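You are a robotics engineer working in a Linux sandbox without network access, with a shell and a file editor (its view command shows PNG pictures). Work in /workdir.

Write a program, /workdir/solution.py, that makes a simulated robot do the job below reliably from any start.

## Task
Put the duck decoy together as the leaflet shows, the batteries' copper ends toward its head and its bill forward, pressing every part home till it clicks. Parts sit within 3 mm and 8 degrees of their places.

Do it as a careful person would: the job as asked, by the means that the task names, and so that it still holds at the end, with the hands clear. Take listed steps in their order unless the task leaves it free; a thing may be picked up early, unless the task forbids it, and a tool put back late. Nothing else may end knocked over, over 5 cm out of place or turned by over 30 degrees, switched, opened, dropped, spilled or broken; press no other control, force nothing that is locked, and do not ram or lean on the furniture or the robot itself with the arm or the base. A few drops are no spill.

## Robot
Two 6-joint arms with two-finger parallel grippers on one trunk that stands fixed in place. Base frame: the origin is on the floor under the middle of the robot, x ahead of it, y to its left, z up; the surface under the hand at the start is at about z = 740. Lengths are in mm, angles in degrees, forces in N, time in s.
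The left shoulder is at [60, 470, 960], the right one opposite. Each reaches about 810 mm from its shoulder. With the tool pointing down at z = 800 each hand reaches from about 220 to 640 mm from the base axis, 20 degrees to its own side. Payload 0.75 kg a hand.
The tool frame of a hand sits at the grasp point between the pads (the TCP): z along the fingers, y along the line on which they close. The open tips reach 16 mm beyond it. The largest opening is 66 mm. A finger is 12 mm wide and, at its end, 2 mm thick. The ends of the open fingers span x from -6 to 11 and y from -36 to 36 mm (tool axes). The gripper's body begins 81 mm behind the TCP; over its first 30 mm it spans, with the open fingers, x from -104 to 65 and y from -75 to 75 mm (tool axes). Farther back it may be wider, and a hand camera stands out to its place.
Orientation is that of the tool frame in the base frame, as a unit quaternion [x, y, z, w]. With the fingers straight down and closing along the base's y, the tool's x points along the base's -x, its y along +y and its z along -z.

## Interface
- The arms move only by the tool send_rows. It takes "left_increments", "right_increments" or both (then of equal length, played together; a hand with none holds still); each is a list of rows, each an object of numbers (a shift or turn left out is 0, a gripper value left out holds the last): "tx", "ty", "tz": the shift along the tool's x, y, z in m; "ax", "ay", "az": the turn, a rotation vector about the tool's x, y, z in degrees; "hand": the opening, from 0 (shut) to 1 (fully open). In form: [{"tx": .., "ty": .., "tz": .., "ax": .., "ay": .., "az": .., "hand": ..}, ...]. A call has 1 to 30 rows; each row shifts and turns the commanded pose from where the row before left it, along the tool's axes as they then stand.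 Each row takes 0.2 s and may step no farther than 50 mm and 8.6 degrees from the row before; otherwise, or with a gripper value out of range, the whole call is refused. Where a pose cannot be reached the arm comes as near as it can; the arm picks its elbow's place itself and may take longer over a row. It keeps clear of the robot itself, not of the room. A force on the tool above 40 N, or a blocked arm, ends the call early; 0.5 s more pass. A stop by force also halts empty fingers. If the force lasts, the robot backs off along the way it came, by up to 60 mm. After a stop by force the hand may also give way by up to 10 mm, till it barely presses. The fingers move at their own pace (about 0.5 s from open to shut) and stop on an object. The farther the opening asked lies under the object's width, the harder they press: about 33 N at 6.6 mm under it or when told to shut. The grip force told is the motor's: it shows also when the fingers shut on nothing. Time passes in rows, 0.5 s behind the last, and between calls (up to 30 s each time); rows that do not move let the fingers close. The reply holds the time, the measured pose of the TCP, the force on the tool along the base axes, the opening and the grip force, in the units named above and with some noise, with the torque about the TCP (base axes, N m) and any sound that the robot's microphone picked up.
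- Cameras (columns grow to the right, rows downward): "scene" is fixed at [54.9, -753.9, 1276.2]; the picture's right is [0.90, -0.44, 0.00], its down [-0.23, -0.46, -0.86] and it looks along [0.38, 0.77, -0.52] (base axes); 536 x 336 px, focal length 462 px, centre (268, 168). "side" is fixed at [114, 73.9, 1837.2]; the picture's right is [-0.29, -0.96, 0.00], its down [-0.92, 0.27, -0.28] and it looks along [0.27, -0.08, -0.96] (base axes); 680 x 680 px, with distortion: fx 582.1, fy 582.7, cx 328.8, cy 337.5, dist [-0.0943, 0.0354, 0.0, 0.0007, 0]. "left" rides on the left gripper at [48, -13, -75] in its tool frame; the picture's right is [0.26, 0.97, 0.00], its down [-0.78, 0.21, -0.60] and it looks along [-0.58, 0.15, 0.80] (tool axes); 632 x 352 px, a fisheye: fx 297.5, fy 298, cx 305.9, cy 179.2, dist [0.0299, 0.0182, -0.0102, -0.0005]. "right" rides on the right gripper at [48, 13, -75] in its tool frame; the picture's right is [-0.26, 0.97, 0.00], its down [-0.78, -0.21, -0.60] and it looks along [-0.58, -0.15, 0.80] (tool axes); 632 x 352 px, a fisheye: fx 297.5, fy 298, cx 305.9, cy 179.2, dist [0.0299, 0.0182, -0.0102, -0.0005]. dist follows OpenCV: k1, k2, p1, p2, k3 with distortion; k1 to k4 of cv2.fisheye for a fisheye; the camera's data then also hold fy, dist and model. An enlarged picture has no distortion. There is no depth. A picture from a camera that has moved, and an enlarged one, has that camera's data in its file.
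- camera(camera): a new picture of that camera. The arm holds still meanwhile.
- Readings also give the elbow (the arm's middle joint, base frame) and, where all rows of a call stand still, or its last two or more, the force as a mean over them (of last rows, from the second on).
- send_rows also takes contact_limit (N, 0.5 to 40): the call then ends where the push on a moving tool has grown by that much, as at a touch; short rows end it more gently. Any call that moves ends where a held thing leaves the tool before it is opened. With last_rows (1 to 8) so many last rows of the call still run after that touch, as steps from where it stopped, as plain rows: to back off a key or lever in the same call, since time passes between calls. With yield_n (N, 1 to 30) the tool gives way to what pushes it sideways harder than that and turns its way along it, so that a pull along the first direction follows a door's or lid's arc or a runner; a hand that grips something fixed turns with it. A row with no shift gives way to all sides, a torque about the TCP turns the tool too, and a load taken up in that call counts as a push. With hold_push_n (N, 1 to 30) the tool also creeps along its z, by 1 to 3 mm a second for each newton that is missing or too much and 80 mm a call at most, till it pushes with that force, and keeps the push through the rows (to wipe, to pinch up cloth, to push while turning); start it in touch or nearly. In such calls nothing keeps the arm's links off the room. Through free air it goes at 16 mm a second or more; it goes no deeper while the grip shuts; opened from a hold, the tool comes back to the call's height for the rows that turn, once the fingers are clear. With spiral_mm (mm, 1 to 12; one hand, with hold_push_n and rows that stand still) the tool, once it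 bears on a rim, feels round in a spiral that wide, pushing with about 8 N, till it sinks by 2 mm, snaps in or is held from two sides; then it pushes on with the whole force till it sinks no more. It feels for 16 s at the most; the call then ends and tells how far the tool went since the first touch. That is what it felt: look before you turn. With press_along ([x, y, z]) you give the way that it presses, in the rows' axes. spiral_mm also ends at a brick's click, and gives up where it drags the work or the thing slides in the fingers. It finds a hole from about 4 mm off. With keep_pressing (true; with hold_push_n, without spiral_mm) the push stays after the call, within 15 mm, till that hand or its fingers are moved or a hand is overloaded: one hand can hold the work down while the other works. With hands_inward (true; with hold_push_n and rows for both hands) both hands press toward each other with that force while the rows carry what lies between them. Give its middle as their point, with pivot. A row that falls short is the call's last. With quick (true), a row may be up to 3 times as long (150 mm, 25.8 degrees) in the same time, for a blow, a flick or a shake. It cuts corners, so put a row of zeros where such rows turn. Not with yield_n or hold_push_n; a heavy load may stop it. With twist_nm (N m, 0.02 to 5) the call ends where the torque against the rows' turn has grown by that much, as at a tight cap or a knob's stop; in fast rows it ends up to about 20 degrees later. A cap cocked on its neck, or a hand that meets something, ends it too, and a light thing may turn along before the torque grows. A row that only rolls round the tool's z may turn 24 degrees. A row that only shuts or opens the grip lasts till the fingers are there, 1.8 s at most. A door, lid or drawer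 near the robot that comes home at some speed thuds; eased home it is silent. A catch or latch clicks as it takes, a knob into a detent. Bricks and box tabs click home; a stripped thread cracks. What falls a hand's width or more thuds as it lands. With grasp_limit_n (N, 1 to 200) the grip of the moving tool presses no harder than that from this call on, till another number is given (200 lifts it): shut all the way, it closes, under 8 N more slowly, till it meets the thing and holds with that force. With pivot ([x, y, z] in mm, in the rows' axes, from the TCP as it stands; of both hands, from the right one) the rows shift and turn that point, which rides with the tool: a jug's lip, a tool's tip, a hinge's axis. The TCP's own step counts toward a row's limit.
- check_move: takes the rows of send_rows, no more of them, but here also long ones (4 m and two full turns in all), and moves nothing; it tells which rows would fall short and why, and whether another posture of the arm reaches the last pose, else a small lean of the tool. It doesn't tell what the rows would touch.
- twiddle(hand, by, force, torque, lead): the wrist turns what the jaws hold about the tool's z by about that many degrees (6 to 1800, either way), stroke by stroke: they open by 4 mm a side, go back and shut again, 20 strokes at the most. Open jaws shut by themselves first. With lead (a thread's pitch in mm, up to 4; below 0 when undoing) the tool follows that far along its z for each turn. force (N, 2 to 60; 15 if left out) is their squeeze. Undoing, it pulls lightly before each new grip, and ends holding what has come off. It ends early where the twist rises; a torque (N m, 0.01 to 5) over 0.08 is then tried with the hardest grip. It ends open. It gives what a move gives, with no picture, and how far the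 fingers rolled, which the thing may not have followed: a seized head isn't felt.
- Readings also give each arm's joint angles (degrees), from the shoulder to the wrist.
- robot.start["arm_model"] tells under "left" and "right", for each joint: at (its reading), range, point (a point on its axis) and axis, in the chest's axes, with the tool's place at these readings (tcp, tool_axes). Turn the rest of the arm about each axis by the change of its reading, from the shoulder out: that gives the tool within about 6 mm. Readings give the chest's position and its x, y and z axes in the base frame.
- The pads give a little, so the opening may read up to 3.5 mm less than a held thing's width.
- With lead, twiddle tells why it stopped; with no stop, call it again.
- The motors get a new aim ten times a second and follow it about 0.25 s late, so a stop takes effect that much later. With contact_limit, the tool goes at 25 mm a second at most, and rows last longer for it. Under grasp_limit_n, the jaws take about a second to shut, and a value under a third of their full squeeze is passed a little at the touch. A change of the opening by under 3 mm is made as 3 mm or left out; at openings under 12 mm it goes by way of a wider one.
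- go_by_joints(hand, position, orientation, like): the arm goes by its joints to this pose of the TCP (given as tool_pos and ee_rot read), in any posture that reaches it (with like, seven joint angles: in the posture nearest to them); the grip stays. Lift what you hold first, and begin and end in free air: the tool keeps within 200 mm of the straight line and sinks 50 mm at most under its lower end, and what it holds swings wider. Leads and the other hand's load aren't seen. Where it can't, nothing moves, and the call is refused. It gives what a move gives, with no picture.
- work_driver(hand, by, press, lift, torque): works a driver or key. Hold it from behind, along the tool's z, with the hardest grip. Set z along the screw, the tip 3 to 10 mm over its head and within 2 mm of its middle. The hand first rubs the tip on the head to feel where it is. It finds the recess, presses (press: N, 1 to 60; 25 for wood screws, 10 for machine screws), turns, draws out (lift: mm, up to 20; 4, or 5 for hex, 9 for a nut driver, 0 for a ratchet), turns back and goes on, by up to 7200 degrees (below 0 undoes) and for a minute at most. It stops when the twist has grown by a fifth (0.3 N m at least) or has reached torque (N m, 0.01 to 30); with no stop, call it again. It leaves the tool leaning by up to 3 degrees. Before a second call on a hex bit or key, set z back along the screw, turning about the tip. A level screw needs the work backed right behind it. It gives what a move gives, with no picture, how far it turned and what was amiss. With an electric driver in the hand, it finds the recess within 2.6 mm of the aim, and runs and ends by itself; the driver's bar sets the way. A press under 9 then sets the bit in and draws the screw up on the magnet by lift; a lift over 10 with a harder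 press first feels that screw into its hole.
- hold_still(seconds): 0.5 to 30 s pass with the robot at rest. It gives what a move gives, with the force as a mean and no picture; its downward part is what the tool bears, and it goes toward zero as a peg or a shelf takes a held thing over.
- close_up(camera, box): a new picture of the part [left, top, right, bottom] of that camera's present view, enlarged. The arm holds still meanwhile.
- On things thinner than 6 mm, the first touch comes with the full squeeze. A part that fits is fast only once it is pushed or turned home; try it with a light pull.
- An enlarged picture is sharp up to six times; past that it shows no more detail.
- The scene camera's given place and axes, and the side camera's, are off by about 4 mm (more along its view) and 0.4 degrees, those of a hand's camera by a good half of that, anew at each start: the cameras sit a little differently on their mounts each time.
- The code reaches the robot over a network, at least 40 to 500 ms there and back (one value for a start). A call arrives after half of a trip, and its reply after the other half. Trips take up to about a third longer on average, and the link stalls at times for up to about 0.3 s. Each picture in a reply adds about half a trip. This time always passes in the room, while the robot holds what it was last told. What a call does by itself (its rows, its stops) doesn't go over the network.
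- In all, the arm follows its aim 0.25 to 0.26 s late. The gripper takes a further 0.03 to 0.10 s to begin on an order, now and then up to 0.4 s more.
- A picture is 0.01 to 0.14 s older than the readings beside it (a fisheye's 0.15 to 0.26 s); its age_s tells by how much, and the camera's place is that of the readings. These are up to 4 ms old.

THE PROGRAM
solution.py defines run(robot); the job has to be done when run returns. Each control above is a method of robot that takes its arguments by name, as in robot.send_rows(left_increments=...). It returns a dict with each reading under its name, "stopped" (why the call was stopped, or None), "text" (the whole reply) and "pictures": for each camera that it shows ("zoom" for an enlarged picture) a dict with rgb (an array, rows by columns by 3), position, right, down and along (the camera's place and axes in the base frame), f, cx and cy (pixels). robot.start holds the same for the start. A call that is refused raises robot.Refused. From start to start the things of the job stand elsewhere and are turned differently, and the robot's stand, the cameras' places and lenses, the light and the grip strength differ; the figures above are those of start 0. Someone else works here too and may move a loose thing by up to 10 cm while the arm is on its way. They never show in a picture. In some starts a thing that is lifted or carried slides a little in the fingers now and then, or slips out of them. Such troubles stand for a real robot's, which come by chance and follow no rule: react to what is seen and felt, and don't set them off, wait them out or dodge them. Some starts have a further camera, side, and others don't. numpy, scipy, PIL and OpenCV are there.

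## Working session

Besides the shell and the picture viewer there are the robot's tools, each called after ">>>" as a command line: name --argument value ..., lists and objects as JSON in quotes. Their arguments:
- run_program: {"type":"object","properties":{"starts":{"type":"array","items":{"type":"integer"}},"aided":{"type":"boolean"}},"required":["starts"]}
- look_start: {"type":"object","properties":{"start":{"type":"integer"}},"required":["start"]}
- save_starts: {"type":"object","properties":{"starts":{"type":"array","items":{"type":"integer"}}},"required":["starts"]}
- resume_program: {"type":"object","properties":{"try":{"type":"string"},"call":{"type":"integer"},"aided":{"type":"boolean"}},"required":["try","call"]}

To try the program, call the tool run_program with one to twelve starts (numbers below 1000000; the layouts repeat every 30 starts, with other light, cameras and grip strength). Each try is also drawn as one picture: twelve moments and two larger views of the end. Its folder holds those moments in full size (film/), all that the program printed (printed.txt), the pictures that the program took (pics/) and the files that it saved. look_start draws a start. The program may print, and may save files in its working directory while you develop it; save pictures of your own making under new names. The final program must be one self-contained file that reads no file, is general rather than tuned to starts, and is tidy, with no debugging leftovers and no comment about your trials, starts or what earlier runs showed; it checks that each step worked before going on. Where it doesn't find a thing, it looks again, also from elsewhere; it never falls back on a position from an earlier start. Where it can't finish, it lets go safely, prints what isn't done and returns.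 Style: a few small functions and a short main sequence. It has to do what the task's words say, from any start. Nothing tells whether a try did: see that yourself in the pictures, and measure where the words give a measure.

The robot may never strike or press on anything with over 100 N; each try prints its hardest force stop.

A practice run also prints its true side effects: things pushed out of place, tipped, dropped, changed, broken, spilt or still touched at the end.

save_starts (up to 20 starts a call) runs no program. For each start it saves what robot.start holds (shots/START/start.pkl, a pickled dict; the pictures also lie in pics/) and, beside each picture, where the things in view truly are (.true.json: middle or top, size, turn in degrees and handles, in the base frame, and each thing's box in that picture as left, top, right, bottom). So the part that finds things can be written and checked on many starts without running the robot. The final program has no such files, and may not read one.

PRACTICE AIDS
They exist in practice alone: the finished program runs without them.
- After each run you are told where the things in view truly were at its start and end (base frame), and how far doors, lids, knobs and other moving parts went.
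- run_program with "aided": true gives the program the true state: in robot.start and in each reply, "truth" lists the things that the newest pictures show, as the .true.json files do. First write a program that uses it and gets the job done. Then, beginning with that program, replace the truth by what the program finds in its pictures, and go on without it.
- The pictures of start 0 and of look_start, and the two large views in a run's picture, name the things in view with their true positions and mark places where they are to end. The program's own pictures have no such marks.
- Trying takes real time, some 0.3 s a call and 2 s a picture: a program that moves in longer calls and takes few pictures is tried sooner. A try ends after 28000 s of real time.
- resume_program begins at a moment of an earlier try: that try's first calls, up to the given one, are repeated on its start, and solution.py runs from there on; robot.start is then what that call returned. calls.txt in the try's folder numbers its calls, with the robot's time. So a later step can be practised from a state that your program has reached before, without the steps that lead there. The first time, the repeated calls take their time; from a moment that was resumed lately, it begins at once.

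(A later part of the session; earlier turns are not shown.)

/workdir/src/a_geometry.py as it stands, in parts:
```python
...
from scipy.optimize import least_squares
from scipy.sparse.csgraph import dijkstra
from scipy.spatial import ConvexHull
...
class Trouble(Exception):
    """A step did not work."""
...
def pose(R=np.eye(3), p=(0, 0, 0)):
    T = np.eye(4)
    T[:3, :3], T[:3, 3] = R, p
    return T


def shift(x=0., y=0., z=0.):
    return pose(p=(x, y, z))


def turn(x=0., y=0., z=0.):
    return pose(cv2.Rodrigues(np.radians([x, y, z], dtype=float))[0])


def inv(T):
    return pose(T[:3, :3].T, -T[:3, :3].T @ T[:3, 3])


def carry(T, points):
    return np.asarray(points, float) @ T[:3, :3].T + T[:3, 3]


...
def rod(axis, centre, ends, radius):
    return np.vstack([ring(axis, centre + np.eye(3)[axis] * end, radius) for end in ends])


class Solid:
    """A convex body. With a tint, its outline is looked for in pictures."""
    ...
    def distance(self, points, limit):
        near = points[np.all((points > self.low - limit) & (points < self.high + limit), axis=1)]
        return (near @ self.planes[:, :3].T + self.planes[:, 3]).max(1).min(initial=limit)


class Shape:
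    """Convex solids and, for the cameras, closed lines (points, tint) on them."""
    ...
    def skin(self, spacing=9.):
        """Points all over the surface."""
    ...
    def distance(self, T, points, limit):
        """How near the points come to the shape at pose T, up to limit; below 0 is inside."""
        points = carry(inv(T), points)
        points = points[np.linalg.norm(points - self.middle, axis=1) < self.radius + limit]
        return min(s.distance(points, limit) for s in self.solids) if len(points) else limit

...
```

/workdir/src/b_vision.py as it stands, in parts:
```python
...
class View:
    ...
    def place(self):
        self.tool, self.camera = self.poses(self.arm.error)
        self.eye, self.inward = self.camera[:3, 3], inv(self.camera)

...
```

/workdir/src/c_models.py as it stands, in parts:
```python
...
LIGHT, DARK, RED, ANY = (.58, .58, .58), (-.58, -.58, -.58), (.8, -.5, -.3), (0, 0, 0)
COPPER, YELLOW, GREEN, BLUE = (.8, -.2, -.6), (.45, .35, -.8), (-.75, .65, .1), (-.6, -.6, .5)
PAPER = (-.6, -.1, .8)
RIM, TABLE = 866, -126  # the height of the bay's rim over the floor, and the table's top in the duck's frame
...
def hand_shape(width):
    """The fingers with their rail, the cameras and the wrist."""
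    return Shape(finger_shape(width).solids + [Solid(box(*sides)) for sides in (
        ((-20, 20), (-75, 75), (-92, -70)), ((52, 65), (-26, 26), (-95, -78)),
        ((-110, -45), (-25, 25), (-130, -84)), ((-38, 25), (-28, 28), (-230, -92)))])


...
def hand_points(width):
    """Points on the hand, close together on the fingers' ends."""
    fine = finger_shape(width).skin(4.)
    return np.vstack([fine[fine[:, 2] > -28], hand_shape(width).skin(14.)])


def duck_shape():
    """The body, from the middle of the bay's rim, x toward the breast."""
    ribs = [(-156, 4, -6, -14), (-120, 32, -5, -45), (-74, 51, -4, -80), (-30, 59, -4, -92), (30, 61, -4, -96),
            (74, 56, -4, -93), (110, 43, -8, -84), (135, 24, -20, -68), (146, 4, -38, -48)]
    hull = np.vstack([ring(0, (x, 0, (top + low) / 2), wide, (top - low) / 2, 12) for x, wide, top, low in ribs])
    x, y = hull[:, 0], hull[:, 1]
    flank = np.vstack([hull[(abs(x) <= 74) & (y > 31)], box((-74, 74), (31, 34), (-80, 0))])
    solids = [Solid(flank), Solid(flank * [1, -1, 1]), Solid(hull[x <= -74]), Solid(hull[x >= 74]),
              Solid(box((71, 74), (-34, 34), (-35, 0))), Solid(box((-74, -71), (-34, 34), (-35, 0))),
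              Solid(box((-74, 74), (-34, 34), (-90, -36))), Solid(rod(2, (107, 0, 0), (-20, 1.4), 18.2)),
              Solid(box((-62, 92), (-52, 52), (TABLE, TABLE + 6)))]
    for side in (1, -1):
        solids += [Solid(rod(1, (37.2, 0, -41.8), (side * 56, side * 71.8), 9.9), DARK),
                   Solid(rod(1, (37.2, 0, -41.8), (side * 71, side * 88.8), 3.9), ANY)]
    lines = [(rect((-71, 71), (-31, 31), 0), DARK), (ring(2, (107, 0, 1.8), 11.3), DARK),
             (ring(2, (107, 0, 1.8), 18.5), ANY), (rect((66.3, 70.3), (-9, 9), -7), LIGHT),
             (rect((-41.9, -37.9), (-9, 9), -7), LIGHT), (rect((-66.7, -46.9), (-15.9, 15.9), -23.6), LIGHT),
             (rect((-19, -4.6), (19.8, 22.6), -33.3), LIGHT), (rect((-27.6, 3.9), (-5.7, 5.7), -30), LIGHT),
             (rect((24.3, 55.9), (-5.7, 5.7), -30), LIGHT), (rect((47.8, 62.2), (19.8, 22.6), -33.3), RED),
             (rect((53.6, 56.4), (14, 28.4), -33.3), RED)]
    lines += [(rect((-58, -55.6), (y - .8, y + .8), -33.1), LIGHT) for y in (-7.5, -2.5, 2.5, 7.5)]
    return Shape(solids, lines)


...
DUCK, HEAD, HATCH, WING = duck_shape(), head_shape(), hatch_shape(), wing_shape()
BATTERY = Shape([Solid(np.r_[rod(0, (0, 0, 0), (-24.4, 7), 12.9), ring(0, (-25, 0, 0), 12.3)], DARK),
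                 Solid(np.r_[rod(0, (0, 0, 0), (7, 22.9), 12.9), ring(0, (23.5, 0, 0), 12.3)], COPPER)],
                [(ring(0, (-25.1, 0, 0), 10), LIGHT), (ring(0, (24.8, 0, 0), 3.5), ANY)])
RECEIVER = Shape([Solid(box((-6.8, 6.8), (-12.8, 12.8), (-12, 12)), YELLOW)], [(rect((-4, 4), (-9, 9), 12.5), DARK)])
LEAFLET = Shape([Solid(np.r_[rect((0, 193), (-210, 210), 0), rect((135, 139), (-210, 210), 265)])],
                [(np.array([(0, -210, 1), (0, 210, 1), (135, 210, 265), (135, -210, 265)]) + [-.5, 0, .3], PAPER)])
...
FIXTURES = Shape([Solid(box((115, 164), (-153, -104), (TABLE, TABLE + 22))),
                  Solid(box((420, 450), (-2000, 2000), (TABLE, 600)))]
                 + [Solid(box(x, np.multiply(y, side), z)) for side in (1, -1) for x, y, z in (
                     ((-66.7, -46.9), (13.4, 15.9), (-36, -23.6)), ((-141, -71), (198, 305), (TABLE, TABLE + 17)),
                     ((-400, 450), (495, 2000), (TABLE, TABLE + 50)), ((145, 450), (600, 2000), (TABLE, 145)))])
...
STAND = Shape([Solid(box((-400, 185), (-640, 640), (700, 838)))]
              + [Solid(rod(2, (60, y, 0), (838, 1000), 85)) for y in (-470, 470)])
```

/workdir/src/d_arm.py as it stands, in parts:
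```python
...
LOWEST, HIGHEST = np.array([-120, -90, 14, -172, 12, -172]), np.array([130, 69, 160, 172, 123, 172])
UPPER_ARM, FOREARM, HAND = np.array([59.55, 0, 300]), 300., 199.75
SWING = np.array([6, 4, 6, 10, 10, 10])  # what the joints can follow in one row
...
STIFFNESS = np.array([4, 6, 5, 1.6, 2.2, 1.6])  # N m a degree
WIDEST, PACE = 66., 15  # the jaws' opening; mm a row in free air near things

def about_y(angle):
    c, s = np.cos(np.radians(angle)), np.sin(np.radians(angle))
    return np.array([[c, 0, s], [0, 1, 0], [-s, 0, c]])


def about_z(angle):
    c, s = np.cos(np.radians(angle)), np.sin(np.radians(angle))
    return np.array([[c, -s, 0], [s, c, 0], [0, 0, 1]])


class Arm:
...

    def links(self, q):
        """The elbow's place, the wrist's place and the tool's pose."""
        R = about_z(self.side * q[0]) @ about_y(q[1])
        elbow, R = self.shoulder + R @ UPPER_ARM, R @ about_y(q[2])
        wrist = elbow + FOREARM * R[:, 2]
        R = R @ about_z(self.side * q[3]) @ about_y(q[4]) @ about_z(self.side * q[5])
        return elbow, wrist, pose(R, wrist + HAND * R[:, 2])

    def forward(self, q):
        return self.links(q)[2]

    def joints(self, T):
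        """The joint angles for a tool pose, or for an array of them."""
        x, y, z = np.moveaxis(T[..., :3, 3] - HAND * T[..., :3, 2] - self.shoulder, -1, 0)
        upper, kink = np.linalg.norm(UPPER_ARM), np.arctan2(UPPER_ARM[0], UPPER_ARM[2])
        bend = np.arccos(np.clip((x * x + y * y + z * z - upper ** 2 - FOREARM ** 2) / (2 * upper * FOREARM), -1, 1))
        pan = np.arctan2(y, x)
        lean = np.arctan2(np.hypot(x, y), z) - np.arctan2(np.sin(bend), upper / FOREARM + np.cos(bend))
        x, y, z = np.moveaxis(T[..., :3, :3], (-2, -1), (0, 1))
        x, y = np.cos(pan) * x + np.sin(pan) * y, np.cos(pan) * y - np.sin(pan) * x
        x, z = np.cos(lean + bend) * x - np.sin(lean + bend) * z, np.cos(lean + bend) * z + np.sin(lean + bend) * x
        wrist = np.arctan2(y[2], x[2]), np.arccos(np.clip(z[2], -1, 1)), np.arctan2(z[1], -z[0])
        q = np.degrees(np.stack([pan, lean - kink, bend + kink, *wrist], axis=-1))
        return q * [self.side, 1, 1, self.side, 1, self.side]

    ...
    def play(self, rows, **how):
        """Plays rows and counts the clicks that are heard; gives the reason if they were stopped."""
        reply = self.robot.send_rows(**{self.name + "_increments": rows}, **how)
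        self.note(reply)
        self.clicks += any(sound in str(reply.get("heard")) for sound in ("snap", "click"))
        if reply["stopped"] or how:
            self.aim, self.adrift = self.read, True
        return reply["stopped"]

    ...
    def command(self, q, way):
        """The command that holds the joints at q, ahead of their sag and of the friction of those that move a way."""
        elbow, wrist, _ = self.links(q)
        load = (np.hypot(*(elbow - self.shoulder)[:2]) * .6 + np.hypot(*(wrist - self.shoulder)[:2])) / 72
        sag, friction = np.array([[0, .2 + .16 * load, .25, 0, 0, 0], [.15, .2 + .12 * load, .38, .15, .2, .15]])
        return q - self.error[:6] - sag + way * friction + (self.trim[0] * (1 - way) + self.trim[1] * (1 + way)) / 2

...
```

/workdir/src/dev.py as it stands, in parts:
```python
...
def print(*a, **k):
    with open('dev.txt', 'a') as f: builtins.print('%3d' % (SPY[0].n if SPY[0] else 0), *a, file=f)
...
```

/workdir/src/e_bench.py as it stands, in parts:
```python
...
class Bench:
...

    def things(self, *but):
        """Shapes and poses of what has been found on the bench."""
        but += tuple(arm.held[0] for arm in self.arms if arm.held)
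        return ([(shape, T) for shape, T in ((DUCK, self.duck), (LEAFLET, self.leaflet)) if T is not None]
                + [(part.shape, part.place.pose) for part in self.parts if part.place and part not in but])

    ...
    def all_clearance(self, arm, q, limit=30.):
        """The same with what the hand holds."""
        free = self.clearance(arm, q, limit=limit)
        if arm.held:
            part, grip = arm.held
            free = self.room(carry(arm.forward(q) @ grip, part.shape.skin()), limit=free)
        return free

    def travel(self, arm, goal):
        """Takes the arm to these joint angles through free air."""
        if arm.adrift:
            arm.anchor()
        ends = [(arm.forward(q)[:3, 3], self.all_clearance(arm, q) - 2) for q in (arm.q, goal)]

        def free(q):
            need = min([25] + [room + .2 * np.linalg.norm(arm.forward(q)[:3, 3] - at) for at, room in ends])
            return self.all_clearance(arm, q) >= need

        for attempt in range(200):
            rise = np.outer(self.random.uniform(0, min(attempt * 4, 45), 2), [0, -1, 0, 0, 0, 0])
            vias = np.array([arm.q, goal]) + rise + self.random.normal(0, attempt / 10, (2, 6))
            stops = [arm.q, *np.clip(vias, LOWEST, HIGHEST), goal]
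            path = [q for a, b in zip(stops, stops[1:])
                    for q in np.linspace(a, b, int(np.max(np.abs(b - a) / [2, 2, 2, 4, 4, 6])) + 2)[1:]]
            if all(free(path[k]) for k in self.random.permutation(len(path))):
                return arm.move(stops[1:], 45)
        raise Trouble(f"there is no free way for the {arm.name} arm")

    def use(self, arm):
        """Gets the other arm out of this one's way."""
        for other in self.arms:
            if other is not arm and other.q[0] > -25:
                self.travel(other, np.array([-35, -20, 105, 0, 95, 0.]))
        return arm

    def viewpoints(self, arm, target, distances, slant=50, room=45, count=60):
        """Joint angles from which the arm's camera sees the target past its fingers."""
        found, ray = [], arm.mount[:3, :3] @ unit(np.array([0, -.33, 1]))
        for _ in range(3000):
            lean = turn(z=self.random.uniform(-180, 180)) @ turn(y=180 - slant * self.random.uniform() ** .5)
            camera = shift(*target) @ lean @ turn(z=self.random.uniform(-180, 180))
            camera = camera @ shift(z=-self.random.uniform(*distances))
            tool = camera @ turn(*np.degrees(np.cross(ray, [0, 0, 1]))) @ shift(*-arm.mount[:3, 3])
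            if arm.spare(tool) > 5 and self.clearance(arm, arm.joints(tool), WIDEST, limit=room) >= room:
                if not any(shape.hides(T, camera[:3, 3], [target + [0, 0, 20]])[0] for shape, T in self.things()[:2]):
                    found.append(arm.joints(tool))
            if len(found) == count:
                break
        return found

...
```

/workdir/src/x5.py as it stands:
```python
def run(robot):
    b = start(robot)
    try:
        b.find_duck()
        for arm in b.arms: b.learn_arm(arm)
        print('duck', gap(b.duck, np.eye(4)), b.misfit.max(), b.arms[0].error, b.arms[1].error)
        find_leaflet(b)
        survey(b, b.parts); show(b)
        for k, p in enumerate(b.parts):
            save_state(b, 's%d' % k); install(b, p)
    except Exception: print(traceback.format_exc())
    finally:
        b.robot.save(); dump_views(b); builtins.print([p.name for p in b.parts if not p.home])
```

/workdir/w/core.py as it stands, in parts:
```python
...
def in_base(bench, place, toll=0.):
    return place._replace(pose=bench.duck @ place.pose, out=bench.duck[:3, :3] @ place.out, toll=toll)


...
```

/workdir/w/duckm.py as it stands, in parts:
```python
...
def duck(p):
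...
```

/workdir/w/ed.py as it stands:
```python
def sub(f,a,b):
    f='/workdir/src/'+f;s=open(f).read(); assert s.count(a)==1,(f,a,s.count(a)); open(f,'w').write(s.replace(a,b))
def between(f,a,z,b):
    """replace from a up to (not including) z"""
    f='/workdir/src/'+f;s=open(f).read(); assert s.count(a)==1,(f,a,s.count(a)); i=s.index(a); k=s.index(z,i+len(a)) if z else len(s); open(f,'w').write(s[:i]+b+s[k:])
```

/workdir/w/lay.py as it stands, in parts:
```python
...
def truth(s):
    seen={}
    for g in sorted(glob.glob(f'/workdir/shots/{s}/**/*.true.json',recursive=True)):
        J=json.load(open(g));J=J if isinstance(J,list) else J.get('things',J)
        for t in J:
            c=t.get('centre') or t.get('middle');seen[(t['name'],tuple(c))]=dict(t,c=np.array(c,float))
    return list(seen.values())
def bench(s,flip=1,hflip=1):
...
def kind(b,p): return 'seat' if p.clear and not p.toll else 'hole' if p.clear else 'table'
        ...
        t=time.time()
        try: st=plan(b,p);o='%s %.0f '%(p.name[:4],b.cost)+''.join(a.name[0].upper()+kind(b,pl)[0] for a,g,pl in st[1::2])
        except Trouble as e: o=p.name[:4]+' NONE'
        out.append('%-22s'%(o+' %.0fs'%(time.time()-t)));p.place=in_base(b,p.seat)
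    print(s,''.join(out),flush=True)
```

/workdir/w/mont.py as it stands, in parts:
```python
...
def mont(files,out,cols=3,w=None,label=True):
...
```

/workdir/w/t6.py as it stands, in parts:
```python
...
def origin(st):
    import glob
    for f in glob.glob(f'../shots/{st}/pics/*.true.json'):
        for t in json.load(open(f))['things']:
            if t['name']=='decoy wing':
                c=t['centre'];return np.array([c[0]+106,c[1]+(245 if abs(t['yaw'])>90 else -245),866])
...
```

```bash
cd /workdir; mkdir -p old && cp -r src old/src_026 && cd w && cat > e1.py <<'E'
from ed import *
# ---- arm bodies
sub('c_models.py','''def duck_shape():''','''FOREARM = Shape([Solid(rod(2, (0, 0, 0), (-20, 320), 44))])


def duck_shape():''')
sub('d_arm.py','''UPPER_ARM, FOREARM, HAND = np.array([59.55, 0, 300]), 300., 199.75''','''UPPER_ARM, LOWER_ARM, HAND = np.array([59.55, 0, 300]), 300., 199.75''')
between('d_arm.py','''    def links(self, q):''','''    def joints(self, T):''','''    def links(self, q):
        """The poses of the forearm, at the elbow, and of the tool."""
        R = about_z(self.side * q[0]) @ about_y(q[1])
        forearm = pose(R @ about_y(q[2]), self.shoulder + R @ UPPER_ARM)
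        R = forearm[:3, :3] @ about_z(self.side * q[3]) @ about_y(q[4]) @ about_z(self.side * q[5])
        return forearm, pose(R, forearm[:3, 3] + LOWER_ARM * forearm[:3, 2] + HAND * R[:, 2])

    def forward(self, q):
        return self.links(q)[1]

    def body(self, q, width):
        """Shapes and poses of the forearm and the hand."""
        return list(zip((FOREARM, hand_shape(round(width))), self.links(q)))

    def points(self, q, width):
        forearm, tool = self.links(q)
        return np.r_[carry(forearm, FOREARM.skin(22.)), carry(tool, hand_points(round(width)))]

''')
sub('d_arm.py','''upper ** 2 - FOREARM ** 2) / (2 * upper * FOREARM), -1, 1))''','''upper ** 2 - LOWER_ARM ** 2) / (2 * upper * LOWER_ARM), -1, 1))''')
sub('d_arm.py','''upper / FOREARM + np.cos(bend))''','''upper / LOWER_ARM + np.cos(bend))''')
sub('d_arm.py','''        elbow, wrist, _ = self.links(q)
        load = (np.hypot(*(elbow - self.shoulder)[:2]) * .6 + np.hypot(*(wrist - self.shoulder)[:2])) / 72
''','''        elbow, wrist = carry(self.links(q)[0], [(0, 0, 0), (0, 0, LOWER_ARM)]) - self.shoulder
        load = (np.hypot(*elbow[:2]) * .6 + np.hypot(*wrist[:2])) / 72
''')
sub('d_arm.py','''        self.clicks += any(sound in str(reply.get("heard")) for sound in ("snap", "click"))
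''','''        self.clicks += sum(sign * (sound in str(reply.get("heard"))) for sound, sign in SOUNDS.items())
''')
sub('d_arm.py','''WIDEST, PACE''','''SOUNDS = {"snap": 1, "click": 1, "pop": -1}  # of a part that goes home, and of one that comes out
WIDEST, PACE''')
# ---- bench
between('e_bench.py','''    def things(self, *but):''','''    def travel(self, arm, goal):''','''    def other(self, arm):
        return self.arms[arm is self.arms[0]]

    def things(self, *but):
        """Shapes and poses of what has been found on the bench."""
        return ([(shape, T) for shape, T in ((DUCK, self.duck), (LEAFLET, self.leaflet)) if T is not None]
                + [(part.shape, part.place.pose) for part in self.parts if part.place and part not in but])

    def room(self, points, *but, limit=30., besides=()):
        """How near the points come to anything, up to limit."""
        if self.duck is None:
            return min(limit, points[:, 2].min() - RIM - 135)
        limit, zones = min(limit, points[:, 2].min() - self.table), [(FIXTURES, self.duck), (STAND, np.eye(4))]
        if self.leaflet is None:
            zones += [(LEAFLET, self.duck @ shift(145, y, TABLE)) for y in (-90, 90)]
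        for shape, T in [*self.things(*but), *zones, *besides]:
            limit = shape.distance(T, points, limit)
        return limit

    def clearance(self, arm, q, limit=30.):
        """How near the arm, with what it holds, comes to anything, the other arm included."""
        points, other = arm.points(q, arm.width), self.other(arm)
        if arm.held:
            points = np.r_[points, carry(arm.forward(q) @ arm.held[1], arm.held[0].shape.skin())]
        return self.room(points, limit=limit, besides=other.body(other.q, other.width))

''')
sub('e_bench.py','self.all_clearance(arm, q) - 2)','self.clearance(arm, q) - 2)')
sub('e_bench.py','return self.all_clearance(arm, q) >= need','return self.clearance(arm, q) >= need')
between('e_bench.py','''    def use(self, arm):''','''    def viewpoints(''','''    def park(self, arm):
        if arm.q[0] > -25:
            self.travel(arm, np.array([-35, -20, 105, 0, 95, 0.]))

    def use(self, arm):
        """Gets the other arm out of this one's way, unless it holds a part."""
        if not self.other(arm).held:
            self.park(self.other(arm))
        return arm

''')
sub('e_bench.py','self.clearance(arm, arm.joints(tool), WIDEST, limit=room) >= room','self.room(arm.points(arm.joints(tool), WIDEST), limit=room) >= room')
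E
python3 e1.py
cat > ../src/f_parts.py <<'E'


# ---------------------------------------------------------------- the parts

UP = np.array([0, 0, 1.])
FAN = [turn(y=pitch) for pitch in range(-45, 46, 15)]
PLAY = 8  # the jaws open this much wider than a part
Grasp = namedtuple("Grasp", "tool width firm")  # tool is in the part's frame; only a firm grasp serves for fitting
# Where a part can be. In a seat, out leads out of it; the part is past its mouth, and then clear, so far out.
Place = namedtuple("Place", "pose out mouth clear", defaults=(UP, 0, 0))


def grasps(frames, reach, width, firm=True):
    """The fingers come down each frame's z and close along its y, with their tips so far past its origin."""
    return [Grasp(F @ turn(y=180) @ turn(z=flip) @ shift(-2.3, 0, reach - 16), width, firm)
            for F in frames for flip in (0, 180)]


class Part:
    """A part with its grasps, its poses at rest on the table, and the turns that leave it the same (twins).

    If it has a top, the shut fingers can press it home there.
    """

    def __init__(self, name, shape, tint, holds, rests, seat, twins=(np.eye(4),), top=None, side=0):
        self.name, self.shape, self.tint, self.seat, self.twins = name, shape, tint, seat, np.array(twins)
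        self.grasps = [g for g in holds if shape.distance(inv(g.tool), hand_points(g.width + PLAY), 2) >= 1.8]
        self.pokes = grasps([shift(z=top) @ turn(z=yaw) @ turn(x=lean)
                             for lean in (0, 15, 30) for yaw in range(0, 360, 45) if top], 0, 0)
        rests = [T @ shift(*-shape.middle) for T in rests]
        self.rests = [shift(z=-carry(T, shape.points)[:, 2].min()) @ T for T in rests]
        self.side, self.place, self.firm, self.home = side, None, True, False


def battery(x):
    holds = grasps(FAN, 6, 26) + grasps([turn(z=90) @ F for F in FAN], 6, 50, False)
    holds += grasps([shift(x=end) @ F for end in (-18, 18) for F in FAN], 5, 26, False)
    return Part("battery", BATTERY, DARK, holds, [np.eye(4)], Place(shift(x, 0, -16.6), UP, 24, 48),
                [turn(x=roll) for roll in (0, 180, 135, -135, 90, -90, 10, -10, 20, -20)], 12.9)


def receiver():
    holds = grasps([shift(z=z) @ turn(y=pitch) for z in (0, 4) for pitch in range(-135, 136, 15)], 2, 26)
    holds += grasps([turn(y=face) @ turn(z=90) @ F for face in (-90, 90) for F in FAN], 2, 25, False)
    holds += grasps([turn(z=90) @ turn(y=pitch) for pitch in range(0, 360, 45)], 2, 14, False)
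    return Part("receiver", RECEIVER, YELLOW, holds, [turn(y=90), np.eye(4)], Place(shift(-56.8, 0, -21.5), UP, 11, 52),
                [np.eye(4), turn(z=180)], 12.5)


def hatch():
    holds = [g for yaw, width in ((0, 12), (90, 47))
             for g in grasps([shift(z=12) @ turn(z=yaw) @ F for F in FAN], 4.5, width)]
    holds += grasps([turn(y=180) @ shift(x, 0, 3.5) @ F for x in (-40, 0, 40) for F in FAN[1:-1]], 1, 60, False)
    return Part("hatch", HATCH, DARK, holds, [np.eye(4)], Place(np.eye(4), UP, 7, 30), [np.eye(4), turn(z=180)], 18)


def head():
    neck = [shift(z=9.5) @ turn(z=side * around) @ turn(y=90 - min(rise, (around - 80) * .8))
            for side in (1, -1) for around in (60, 75, 90, 100, 110, 120, 135, 150) for rise in (-40, -20, 0, 20, 40)]
    holds = grasps(np.unique(neck, axis=0), 6, 35) + grasps([shift(6, 0, 40) @ F for F in FAN], 10, 41)
    holds += grasps([shift(46, 0, 34.4) @ turn(y=14) @ turn(x=side) @ F for side in (90, -90) for F in FAN], 6, 17, False)
    return Part("head", HEAD, GREEN, holds, [turn(x=87), turn(x=-87)], Place(shift(107, 0, 1.8), UP, 16, 36), top=62.3)


def wing(side):
    """The leaflet shows the left wing (side 1) brown side up, and the right one white side up."""
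    hub = [shift(y=19) @ turn(y=roll) @ turn(x=pitch) @ turn(z=90)
           for roll in range(0, 360, 15) for pitch in (-30, -15, 0, 15) if abs(roll % 180 - 90) > 20]
    blade = [shift(x, 100) @ turn(y=np.sign(x) * 90) @ turn(z=90) @ F for x in (-26, 26) for F in FAN]
    seat = Place(shift(37.2, side * 72.4, -41.8) @ turn(x=90 - side * 90), np.array([0, side, 0.]), 17, 36)
    return Part("wing", WING, PAPER, grasps(hub, 9, 15) + grasps(blade, 8, 4, False), [np.eye(4), turn(y=180)], seat, side=side)
E
cat > ../src/g_plan.py <<'E'


# ---------------------------------------------------------------- planning: which hand takes a part how

BACK = 60  # the hand comes at a part, and leaves it, from this far along its fingers
Step = namedtuple("Step", "cost arm grasp place")
NO_STEP = Step(np.inf, None, None, None)


def seat_of(bench, part):
    return part.seat._replace(pose=bench.duck @ part.seat.pose, out=bench.duck[:3, :3] @ part.seat.out)


def strain(spare, room):
    """The cost of coming near the joints' limits and near things."""
    return max(12 - spare, 0) ** 2 / 16 + 12 / room - 1.5 if spare > 2 and room > .5 else np.inf


def step_at(bench, part, arm, grasp, place, slack=0.):
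    """The cheapest way, among the part's twins, to take or leave it at a place with this grasp."""
    T = place.pose @ part.twins @ grasp.tool
    away = shift(*place.out * place.clear) @ T if place.clear else T @ shift(z=-BACK)
    ways = np.array([T, T @ shift(z=-BACK / 2), T @ shift(z=-BACK), away])
    spare, best = arm.spare(ways).min(0) + 2 * slack, NO_STEP
    for k in np.flatnonzero(T[:, 2, 2] < .3):
        room = 8
        for q, share in zip(arm.joints(ways[:, k]) if spare[k] > 2 else [], (1, 2, 2, 2)):
            if strain(spare[k], room) < best.cost:
                free = bench.room(arm.points(q, grasp.width + PLAY), part, limit=8 * share)
                room = min(room, free / share + slack)
        if strain(spare[k], room) < best.cost:
            room = bench.room(carry(away[k] @ inv(grasp.tool), part.shape.skin()), part, limit=room)
        if strain(spare[k], room) < best.cost:
            best = Step(strain(spare[k], room), arm, grasp, place._replace(pose=place.pose @ part.twins[k]))
    return best


def between_hands(first, second):
    """How near two hands come to each other while one takes a part over from the other, with these grasps."""
    room = 8
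    for back, play in ((0, 0), (0, PLAY), (8, PLAY), (20, PLAY), (BACK, PLAY)):
        for stays, goes in ((first, second), (second, first)):
            if room > 2:
                points = carry(goes.tool @ shift(z=-back), hand_points(goes.width + play))
                room = hand_shape(stays.width).distance(stays.tool, points, room)
    return room


def meeting(bench, part, giver, hold, taker, grasp, spots):
    """The step by which a hand takes the part out of the other, at the best of these poses in the air."""
    options = [grasp._replace(tool=twin @ grasp.tool) for twin in part.twins]
    room, grasp = max(((between_hands(hold, g), g) for g in options if g.tool[:3, 2] @ hold.tool[:3, 2] < .2),
                      key=lambda option: option[0], default=(0, None))
    if room > 2.5:
        hands = (giver, hold), (taker, grasp)
        spare = np.min([arm.spare(spots @ (g.tool @ shift(z=-back))) for arm, g in hands for back in (0, BACK)], axis=0)
        liked = np.argsort((spots[:, 2, 3] - bench.table) / 20 - np.minimum(spare, 22))
        for k in liked[spare[liked] > 8][:12]:
            q = [arm.joints(spots[k] @ g.tool @ shift(z=-back)) for arm, g in hands for back in (0, BACK)]
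            points = [arm.points(p, WIDEST) for arm, p in zip((giver, giver, taker, taker), q)]
            forearms = giver.body(q[0], 0)[:1], taker.body(q[2], 0)[:1]
            if min(bench.room(np.vstack(points[2:]), part, besides=forearms[0]),
                   bench.room(np.vstack(points[:2]), part, besides=forearms[1]),
                   bench.room(carry(spots[k], part.shape.skin()), part, besides=sum(forearms, []))) >= 30:
                return Step(strain(spare[k], room - 1), taker, grasp, Place(spots[k]))
    return NO_STEP


def air_spots(bench, part, count=2500):
    """Poses of the part in the air between the two shoulders."""
    spots = np.tile(np.eye(4), (count, 1, 1))
    spots[:, :3, :3] = Rotation.from_quat(bench.random.normal(size=(count, 4))).as_matrix()
    spots[:, :3, 3] = bench.random.uniform([320, -120, RIM + 70], [460, 120, RIM + 260], (count, 3))
    return spots @ shift(*-part.shape.middle)


def plan(bench, part, slack=0.):
    """The steps that bring the part to its seat: taking it unless it is held, changing hands, and fitting it."""
    hands = list(product(bench.arms, part.grasps))
    held = [(arm, Grasp(inv(arm.held[1]), round(arm.width + 1), part.firm)) for arm in bench.arms if arm.held]
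    hands, seat, spots = hands + held, seat_of(bench, part), air_spots(bench, part)
    n, steps = len(hands), {}
    for k, (arm, grasp) in enumerate(hands):
        if not held:
            steps[n, k] = step_at(bench, part, arm, grasp, part.place, slack)
        if grasp.firm:
            steps[k, n + 1] = step_at(bench, part, arm, grasp, seat, 1 if held and k == n - 1 else slack)
    sides, axes = np.array([arm.side for arm, _ in hands]), np.array([g.tool[:3, 2] for _, g in hands])
    facing = np.min(axes @ part.twins[:, :3, :3] @ axes.T, axis=0)
    costs = np.full((n + 2, n + 2), np.inf)
    costs[:n, :n] = np.where((sides[:, None] != sides) & (facing < .2), 16 + facing, np.inf)
    for link, step in steps.items():
        costs[link] = step.cost + 1
    for _ in range(4000):
        total, before = dijkstra(csgraph_from_dense(costs, np.inf), indices=n - len(held), return_predecessors=True)
        if np.isinf(total[-1]):
            break
        chain = [n + 1]
        while before[chain[0]] >= 0:
            chain.insert(0, before[chain[0]])
        links = list(zip(chain, chain[1:]))
        unknown = [link for link in links if link not in steps]
        if not unknown:
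            bench.cost, bench.tries = total[-1], _  #dev
            return [steps[link] for link in links]
        for a, b in unknown:
            steps[a, b] = meeting(bench, part, *hands[a], *hands[b], spots)
            costs[a, b] = steps[a, b].cost + 13
    if slack:
        raise Trouble(f"no hand can take the {part.name} to its seat")
    return plan(bench, part, 1)
E
sed -i 's/from scipy.sparse.csgraph import dijkstra/from scipy.sparse.csgraph import csgraph_from_dense, dijkstra/' ../src/a_geometry.py
cd ../src && ./build.sh x5.py; cd ../w
python3 - <<'E'
s=open('lay.py').read()
s=s.replace("""+''.join(a.name[0].upper()+kind(b,pl)[0] for a,g,pl in st[1::2])""","""+''.join(x.arm.name[0].upper()+str(x.grasp.width) for x in st[:-1])+'/%d'%b.tries""").replace("in_base(b,p.seat)","seat_of(b,p)").replace("%-22s","%-27s")
open('lay.py','w').write(s)
E
export OMP_NUM_THREADS=1 OPENBLAS_NUM_THREADS=1; (timeout 550 python3 lay.py 0 1 2 3 4 > l1.txt 2>&1 & timeout 550 python3 lay.py 8 9 12 28 15 > l2.txt 2>&1; wait); cat l1.txt l2.txt
```

```text
0 batt 10 R26/0 1s           batt 10 R26/0 1s           rece 23 L25R26/24 1s       hatc 2 L47/0 1s            head 16 R35L41/1 1s        wing 2 L15/0 0s            wing 29 R15L4R15/6 1s      
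1 batt 20 R50L26/5 1s        batt 21 R50L26/1 0s        rece 35 L26R14L26/49 1s    hatc 2 L47/0 0s            head 15 R17L41/1 0s        wing 2 L15/0 0s            wing 29 R15L4R15/377 1s    
2 batt 20 R50L26/7 1s        batt 8 L26/0 1s            rece 37 L26R25L26/50 1s    hatc 2 L12/0 0s            head 15 R17L41/1 0s        wing 2 L15/0 0s            wing 29 R15L4R15/220 1s    
3 batt 7 R26/0 1s            batt 7 R26/0 1s            rece 23 L25R26/20 1s       hatc 2 L47/0 0s            head 20 R17L35/2 0s        wing 2 L15/0 1s            wing 29 R15L4R15/6 1s      
4 batt 7 R26/0 1s            batt 36 R26L26R26/5 0s     rece 23 L25R26/4 1s        hatc 2 L47/0 1s            head 16 R17L35/1 1s        wing 2 L15/0 1s            wing 29 R15L4R15/6 1s      
8 batt 22 R26/0 1s           batt 7 R26/0 1s            rece 23 L25R26/24 1s       hatc 2 L47/0 0s            head NONE 1s               wing 2 L15/0 0s            wing 29 R15L4R15/6 1s      
9 batt 20 R50L26/5 1s        batt 20 R50L26/1 0s        rece NONE 1s               hatc 2 L47/0 0s            head 22 R17L41/1 0s        wing 2 L15/0 0s            wing 29 R15L4R15/220 1s    
12 batt 24 R50L26/3 1s        batt 13 L26/0 1s           rece 40 L26R25L26/34 0s    hatc 2 L47/0 0s            head 16 R35L41/1 0s        wing 2 L15/0 0s            wing 29 R15L4R15/36 0s     
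28 batt 22 R26L26/9 1s        batt 39 L26R26L26/5 1s     rece 35 L26R14L26/41 1s    hatc 2 L47/0 0s            head 11 L35/0 0s           wing 2 L15/0 0s            wing 28 L15R4L15/310 1s    
15 batt 7 R26/0 1s            batt 10 R26/0 0s           rece 23 L25R26/24 1s       hatc 14 L47/0 0s           head 30 R17L35R41/1 1s     wing 2 R15/0 1s            wing 31 R15L4R15/6 1s      
```

```bash
cd /workdir/w; export OMP_NUM_THREADS=1 OPENBLAS_NUM_THREADS=1; (timeout 550 python3 lay.py $(seq 0 29) > l1.txt 2>&1 & timeout 550 python3 lay.py $(seq 30 59) > l2.txt 2>&1; wait); cat l1.txt | sed -E 's#/[0-9]+ [0-9]+s##g; s/ +/ /g'; grep NONE l2.txt | sed -E 's#/[0-9]+ [0-9]+s##g; s/ +/ /g'; cat why.py
```

```text
0 batt 10 R26 batt 10 R26 rece 23 L25R26 hatc 2 L47 head 16 R35L41 wing 2 L15 wing 29 R15L4R15 
1 batt 20 R50L26 batt 21 R50L26 rece 35 L26R14L26 hatc 2 L47 head 15 R17L41 wing 2 L15 wing 29 R15L4R15 
2 batt 20 R50L26 batt 8 L26 rece 37 L26R25L26 hatc 2 L12 head 15 R17L41 wing 2 L15 wing 29 R15L4R15 
3 batt 7 R26 batt 7 R26 rece 23 L25R26 hatc 2 L47 head 20 R17L35 wing 2 L15 wing 29 R15L4R15 
4 batt 7 R26 batt 36 R26L26R26 rece 23 L25R26 hatc 2 L47 head 16 R17L35 wing 2 L15 wing 29 R15L4R15 
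5 batt 7 R26 batt 6 R26 rece 54 L26R14L26 hatc 2 L47 head 16 R17L35 wing 2 L15 wing 29 R15L4R15 
6 batt 20 R50L26 batt 20 R50L26 rece 37 L26R25L26 hatc 2 L47 head 17 R17L41 wing 2 L15 wing 29 R15L4R15 
7 batt 8 R26 batt 7 R26 rece 23 L25R26 hatc 2 L47 head 15 R35L41 wing 2 L15 wing 29 R15L4R15 
8 batt 22 R26 batt 7 R26 rece 23 L25R26 hatc 2 L47 head NONE 1s wing 2 L15 wing 29 R15L4R15 
9 batt 20 R50L26 batt 20 R50L26 rece NONE 1s hatc 2 L47 head 22 R17L41 wing 2 L15 wing 29 R15L4R15 
10 batt 24 R50L26 batt 20 R50L26 rece 37 L26R25L26 hatc 2 L47 head 15 R35L41 wing 2 L15 wing 29 R15L4R15 
11 batt 21 R26L26 batt 20 R50L26 rece NONE 18s hatc 2 L47 head 10 L35 wing 2 L15 wing 29 R15L4R15 
12 batt 24 R50L26 batt 13 L26 rece 40 L26R25L26 hatc 2 L47 head 16 R35L41 wing 2 L15 wing 29 R15L4R15 
13 batt 22 R26L26 batt 20 R50L26 rece 35 L26R14L26 hatc 2 L47 head 16 R35L41 wing 2 L15 wing 29 R15L4R15 
14 batt 20 R50L26 batt 20 R50L26 rece 36 L26R25L26 hatc 2 L47 head 15 R17L41 wing 2 L15 wing 29 R15L4R15 
15 batt 7 R26 batt 10 R26 rece 23 L25R26 hatc 14 L47 head 30 R17L35R41 wing 2 R15 wing 31 R15L4R15 
16 batt 20 R50L26 batt 22 R26L26 rece 35 L26R14L26 hatc 2 L47 head 7 L35 wing 2 L15 wing 29 R15L4R15 
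17 batt 7 R26 batt 7 R26 rece 51 L25R26L14R26hatc 2 L47 head 20 R17L35 wing 2 L15 wing 29 R15L4R15 
18 batt 7 R26 batt 7 R26 rece 23 L25R26 hatc 2 L47 head 16 R17L35 wing 3 L15 wing 29 R15L4R15 
19 batt 20 R50L26 batt 24 R26L26 rece 35 L26R14L26 hatc 2 L47 head 7 L35 wing 2 L15 wing 29 R15L4R15 
20 batt 22 R26L26 batt 20 R50L26 rece 37 L26R25L26 hatc 2 L47 head 15 R35L41 wing 2 L15 wing 29 R15L4R15 
21 batt 42 L50R26L26 batt 21 R26L26 rece 36 L26R25L26 hatc 2 L47 head 15 R17L41 wing 2 L15 wing 28 L15R4L15 
22 batt 11 R26 batt 17 R26 rece 23 L25R26 hatc 8 L47 head 17 R17L35 wing 2 L15 wing 29 R15L4R15 
23 batt 20 R50L26 batt 25 R26L26 rece 34 L26R14L26 hatc 2 L47 head 15 R17L41 wing 2 L15 wing 29 R15L4R15 
24 batt 21 R50L26 batt 20 R50L26 rece 34 L26R14L26 hatc 2 L47 head 15 R17L41 wing 2 L15 wing 29 R15L4R15 
25 batt 7 R26 batt 7 R26 rece 36 L26R14L26 hatc 2 L47 head 15 R35L41 wing 2 L15 wing 29 R15L4R15 
26 batt 20 R50L26 batt 20 R50L26 rece 34 L26R14L26 hatc 2 L47 head 15 R17L41 wing 2 L15 wing 29 R15L4R15 
27 batt 22 R26L26 batt 8 R26 rece 25 L25R26 hatc 2 L47 head 15 R35L41 wing 2 L15 wing 29 R15L4R15 
28 batt 22 R26L26 batt 39 L26R26L26 rece 35 L26R14L26 hatc 2 L47 head 11 L35 wing 2 L15 wing 28 L15R4L15 
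29 batt 20 R50L26 batt 22 R26L26 rece 25 L25R26 hatc 2 L47 head 15 R35L41 wing 2 L15 wing 29 R15L4R15 
39 batt 20 R50L26 batt 20 R50L26 rece NONE 1s hatc 2 L47 head 15 R35L41 wing 2 L15 wing 29 R15L4R15 
41 batt 21 R26L26 batt 20 R50L26 rece NONE 18s hatc 2 L47 head 15 R17L41 wing 2 L15 wing 29 R15L4R15 
from lay import *
def why(b,p,pl,top=7):
    rows=[]
    for arm in b.arms:
        for S in p.twins:
            for g in p.grasps:
                T=pl.pose@S@g.tool;sp=[arm.spare(X) for X in (T,T@shift(z=-BACK),shift(*pl.out*pl.clear)@T)]
                h=carry(T,hand_shape(g.width+PLAY).points)[:,2].min()-b.table
                rows.append((min(min(sp)-2,(h-.8)*3),arm,S,g,sp,h,T))
    rows.sort(key=lambda r:-r[0])
    for r in rows[:top]:
        m,arm,S,g,sp,h,T=r;print('  ',arm.name,'spare',np.array(sp),'h %.1f'%h,'q',arm.joints(T).round(),'tz',T[:3,2],'room %.1f'%room_cost(b,p,arm,g,pl,S),'c %.1f'%b.clearance(arm,arm.joints(T),g.width+PLAY,p))
if __name__=='__main__':
  for a in sys.argv[1:]:
    s,k=map(int,a.split(','));b=bench(s)
    for p in b.parts[:k]: p.place=in_base(b,p.seat)
    p=b.parts[k];print(s,p.name,'pick');why(b,p,p.place)
```

```bash
cd /workdir/w; cat > why.py <<'E'
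from lay import *
def why(b,p,pl,top=6,firm=False):
    rows=[]
    for arm in b.arms:
        for S in p.twins:
            for g in p.grasps:
                if firm and not g.firm: continue
                T=pl.pose@S@g.tool;sp=[arm.spare(X) for X in (T,T@shift(z=-BACK),shift(*pl.out*pl.clear)@T)]
                h=carry(T,hand_shape(g.width+PLAY).points)[:,2].min()-b.table
                rows.append((min(min(sp)-2,(h-.8)*3),arm,S,g,sp,h,T))
    rows.sort(key=lambda r:-r[0])
    for r in rows[:top]:
        m,arm,S,g,sp,h,T=r;print('  ',arm.name,g.width,'spare',np.array(sp),'h %.1f'%h,'q',arm.joints(T).round(),'tz',T[:3,2],'c %.1f %.1f'%tuple(b.room(arm.points(arm.joints(X),g.width+PLAY),p) for X in (T,T@shift(z=-BACK))),'%.1f'%step_at(b,p,arm,g,pl).cost)
if __name__=='__main__':
  for a in sys.argv[1:]:
    s,k=map(int,a.split(','));b=bench(s)
    for p in b.parts[:k]: p.place=seat_of(b,p)
    p=b.parts[k];print(s,p.name,'pick',p.place.pose[:3,3],'duck',b.duck[:3,3]);why(b,p,p.place);print('seat');why(b,p,seat_of(b,p),3,True)
E
python3 why.py 8,4 9,2 11,2
```

```text
8 head pick [565.01  62.67 758.47] duck [422. -55. 866.]
   right 17 spare [6.48 3.51 6.48] h 11.8 q [ 53.  63.  55. -27.  20.  38.] tz [ 0.54  0.47 -0.7 ] c -13.9 -12.7 inf
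   right 17 spare [6.68 2.86 6.68] h 4.2 q [  53.   62.   56.  -29.   19. -140.] tz [ 0.54  0.47 -0.7 ] c -21.0 -24.0 inf
   left 17 spare [-1.7  -0.44 -1.7 ] h 12.4 q [ 47.  71.  27. -16.  84. -93.] tz [ 0.18  0.21 -0.96] c -12.2 6.6 inf
   left 17 spare [-1.83  0.76 -1.83] h 11.8 q [ 51.  71.  31. -31.  82.  94.] tz [ 0.38  0.35 -0.86] c -14.1 -2.3 inf
   left 17 spare [-1.9  -1.06 -1.9 ] h 12.4 q [ 47.  71.  27. -16.  84.  86.] tz [ 0.18  0.21 -0.96] c -1.1 15.4 inf
   left 17 spare [-2.02  0.58 -2.02] h 11.8 q [ 52.  71.  31. -31.  82. -85.] tz [ 0.38  0.35 -0.86] c -18.7 -8.1 inf
seat
   right 35 spare [28.4  32.99 27.11] h 63.9 q [ 30.  41.  92. 111.  41.  47.] tz [ 0.32  0.88 -0.34] c 1.7 22.1 5.4
   right 35 spare [25.02 29.03 24.18] h 72.9 q [ 30.  39.  91. 103.  37.  55.] tz [ 0.31  0.86 -0.41] c 2.5 25.7 3.3
   right 35 spare [23.38 30.03 27.74] h 55.3 q [ 26.  46.  85. 102.  52.  51.] tz [ 0.17  0.95 -0.28] c -0.8 18.1 inf
9 receiver pick [647. 351. 747.] duck [422.  95. 866.]
   left 26 spare [14.91 21.49 14.91] h 3.7 q [12. 54. 62. -3. 49. 11.] tz [ 0.26 -0.01 -0.97] c -9.8 -2.7 inf
   left 26 spare [15.75 22.11 15.75] h 3.7 q [12. 53. 64. -3. 48. 11.] tz [ 0.26 -0.01 -0.97] c -9.5 -2.3 inf
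   left 26 spare [14.91 21.49 14.91] h 3.7 q [12. 54. 62. -3. 49. 11.] tz [ 0.26 -0.01 -0.97] c -9.8 -2.7 inf
   left 26 spare [15.75 22.11 15.75] h 3.7 q [12. 53. 64. -3. 48. 11.] tz [ 0.26 -0.01 -0.97] c -9.5 -2.3 inf
   left 26 spare [10.46 12.04 10.46] h 2.7 q [ 13.  47.  81. -13.  22.  21.] tz [ 0.5  -0.03 -0.87] c -7.2 14.9 inf
   left 26 spare [ 9.81 11.52  9.81] h 2.7 q [ 13.  47.  83. -14.  22.  22.] tz [ 0.5  -0.03 -0.87] c -5.0 18.5 inf
seat
   left 26 spare [38.43 39.59 38.12] h 100.2 q [ 72.  30. 110. -82.  56. 133.] tz [ 0.87  0.   -0.5 ] c -8.8 14.8 inf
   left 26 spare [38.43 39.59 38.12] h 100.2 q [ 72.  30. 110. -82.  56. 133.] tz [ 0.87 -0.   -0.5 ] c -8.8 14.8 inf
   left 26 spare [38.12 39.66 38.24] h 60.2 q [ 72.  31. 110. -82.  56. -46.] tz [ 0.87  0.   -0.5 ] c -9.6 -7.8 inf
11 receiver pick [466. 261. 747.] duck [372. 145. 866.]
   left 26 spare [30.6  31.03 30.6 ] h 5.0 q [27. 38. 93.  0. 49.  7.] tz [-0.  0. -1.] c -7.7 24.8 inf
   left 26 spare [31.17 31.49 31.17] h 5.0 q [27. 38. 94.  0. 48.  7.] tz [-0.  0. -1.] c -7.3 21.6 inf
   left 25 spare [30.89 31.26 30.89] h 5.0 q [ 28.  38.  93.   0.  49. -82.] tz [-0. -0. -1.] c -10.0 22.5 inf
   left 25 spare [30.97 31.33 30.97] h 5.0 q [27. 38. 93.  0. 48. 97.] tz [-0. -0. -1.] c 5.0 23.2 0.9
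   left 26 spare [30.6  31.03 30.6 ] h 5.0 q [27. 38. 93. -0. 49.  7.] tz [ 0.  0. -1.] c -7.7 24.8 inf
   left 26 spare [31.17 31.49 31.17] h 5.0 q [27. 38. 94. -0. 48.  7.] tz [ 0.  0. -1.] c -7.3 21.6 inf
seat
   left 26 spare [35.3  37.07 39.67] h 98.4 q [ 73.  18. 122. -67.  47. -57.] tz [ 0.71  0.   -0.71] c -4.8 24.6 inf
   left 26 spare [35.3  37.07 39.67] h 98.4 q [ 73.  18. 122. -67.  47. -57.] tz [ 0.71 -0.   -0.71] c -4.8 24.6 inf
   left 26 spare [35.28 37.34 36.8 ] h 105.2 q [ 58.  16. 110. -17.  47.  69.] tz [ 0.26 -0.   -0.97] c -0.9 30.0 4.1
```

```bash
cd /workdir/w; ls ../shots/8 ../shots/8/pics ../shots/9/pics ../shots/11/pics | tr '\n' ' '; cat mont.py; python3 - <<'E'
from lay import *
from mont import mont
ims=[]
for s in (8,9,11):
    for c in ('scene','left'):
        im=cv2.imread(f'/workdir/shots/{s}/pics/000_{c}.png');ims.append(cv2.resize(im,(632,372)))
    print(s,[(t['name'],t['c'].round().tolist(),t['yaw']) for t in truth(s) if 'leaflet' in t['name'] and 'duck' in t['name']])
mont(ims,'a.png',2)
E
```

```text
../shots/11/pics: 000_left.json 000_left.png 000_left.true.json 000_right.json 000_right.png 000_right.true.json 000_scene.json 000_scene.png 000_scene.true.json 000_side.json 000_side.png 000_side.true.json  ../shots/8: pics start.pkl  ../shots/8/pics: 000_left.json 000_left.png 000_left.true.json 000_right.json 000_right.png 000_right.true.json 000_scene.json 000_scene.png 000_scene.true.json 000_side.json 000_side.png 000_side.true.json  ../shots/9/pics: 000_left.json 000_left.png 000_left.true.json 000_right.json 000_right.png 000_right.true.json 000_scene.json 000_scene.png 000_scene.true.json 000_side.json 000_side.png 000_side.true.json import sys,cv2,numpy as np
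def mont(files,out,cols=3,w=None,label=True):
    ims=[cv2.imread(f) if isinstance(f,str) else f for f in files]
    if w: ims=[cv2.resize(i,(w,int(i.shape[0]*w/i.shape[1])),interpolation=cv2.INTER_AREA if w<i.shape[1] else cv2.INTER_CUBIC) for i in ims]
    H=max(i.shape[0] for i in ims);W=max(i.shape[1] for i in ims)
    rows=(len(ims)+cols-1)//cols
    o=np.zeros((rows*H,cols*W,3),np.uint8)
    for k,i in enumerate(ims):
        y,x=k//cols*H,k%cols*W
        o[y:y+i.shape[0],x:x+i.shape[1]]=i
        if label and isinstance(files[k],str):
            cv2.putText(o,files[k].split('/')[-1][:-4],(x+4,y+14),0,0.5,(0,255,255),1)
    cv2.imwrite(out,o)
if __name__=='__main__':
    mont(sys.argv[4:],sys.argv[1],int(sys.argv[2]),int(sys.argv[3]) or None)
8 [('duck decoy leaflet', [727.0, -55.0, 873.0], -90.0)]
9 []
11 [('duck decoy leaflet', [642.0, 184.0, 873.0], -86.0)]
```

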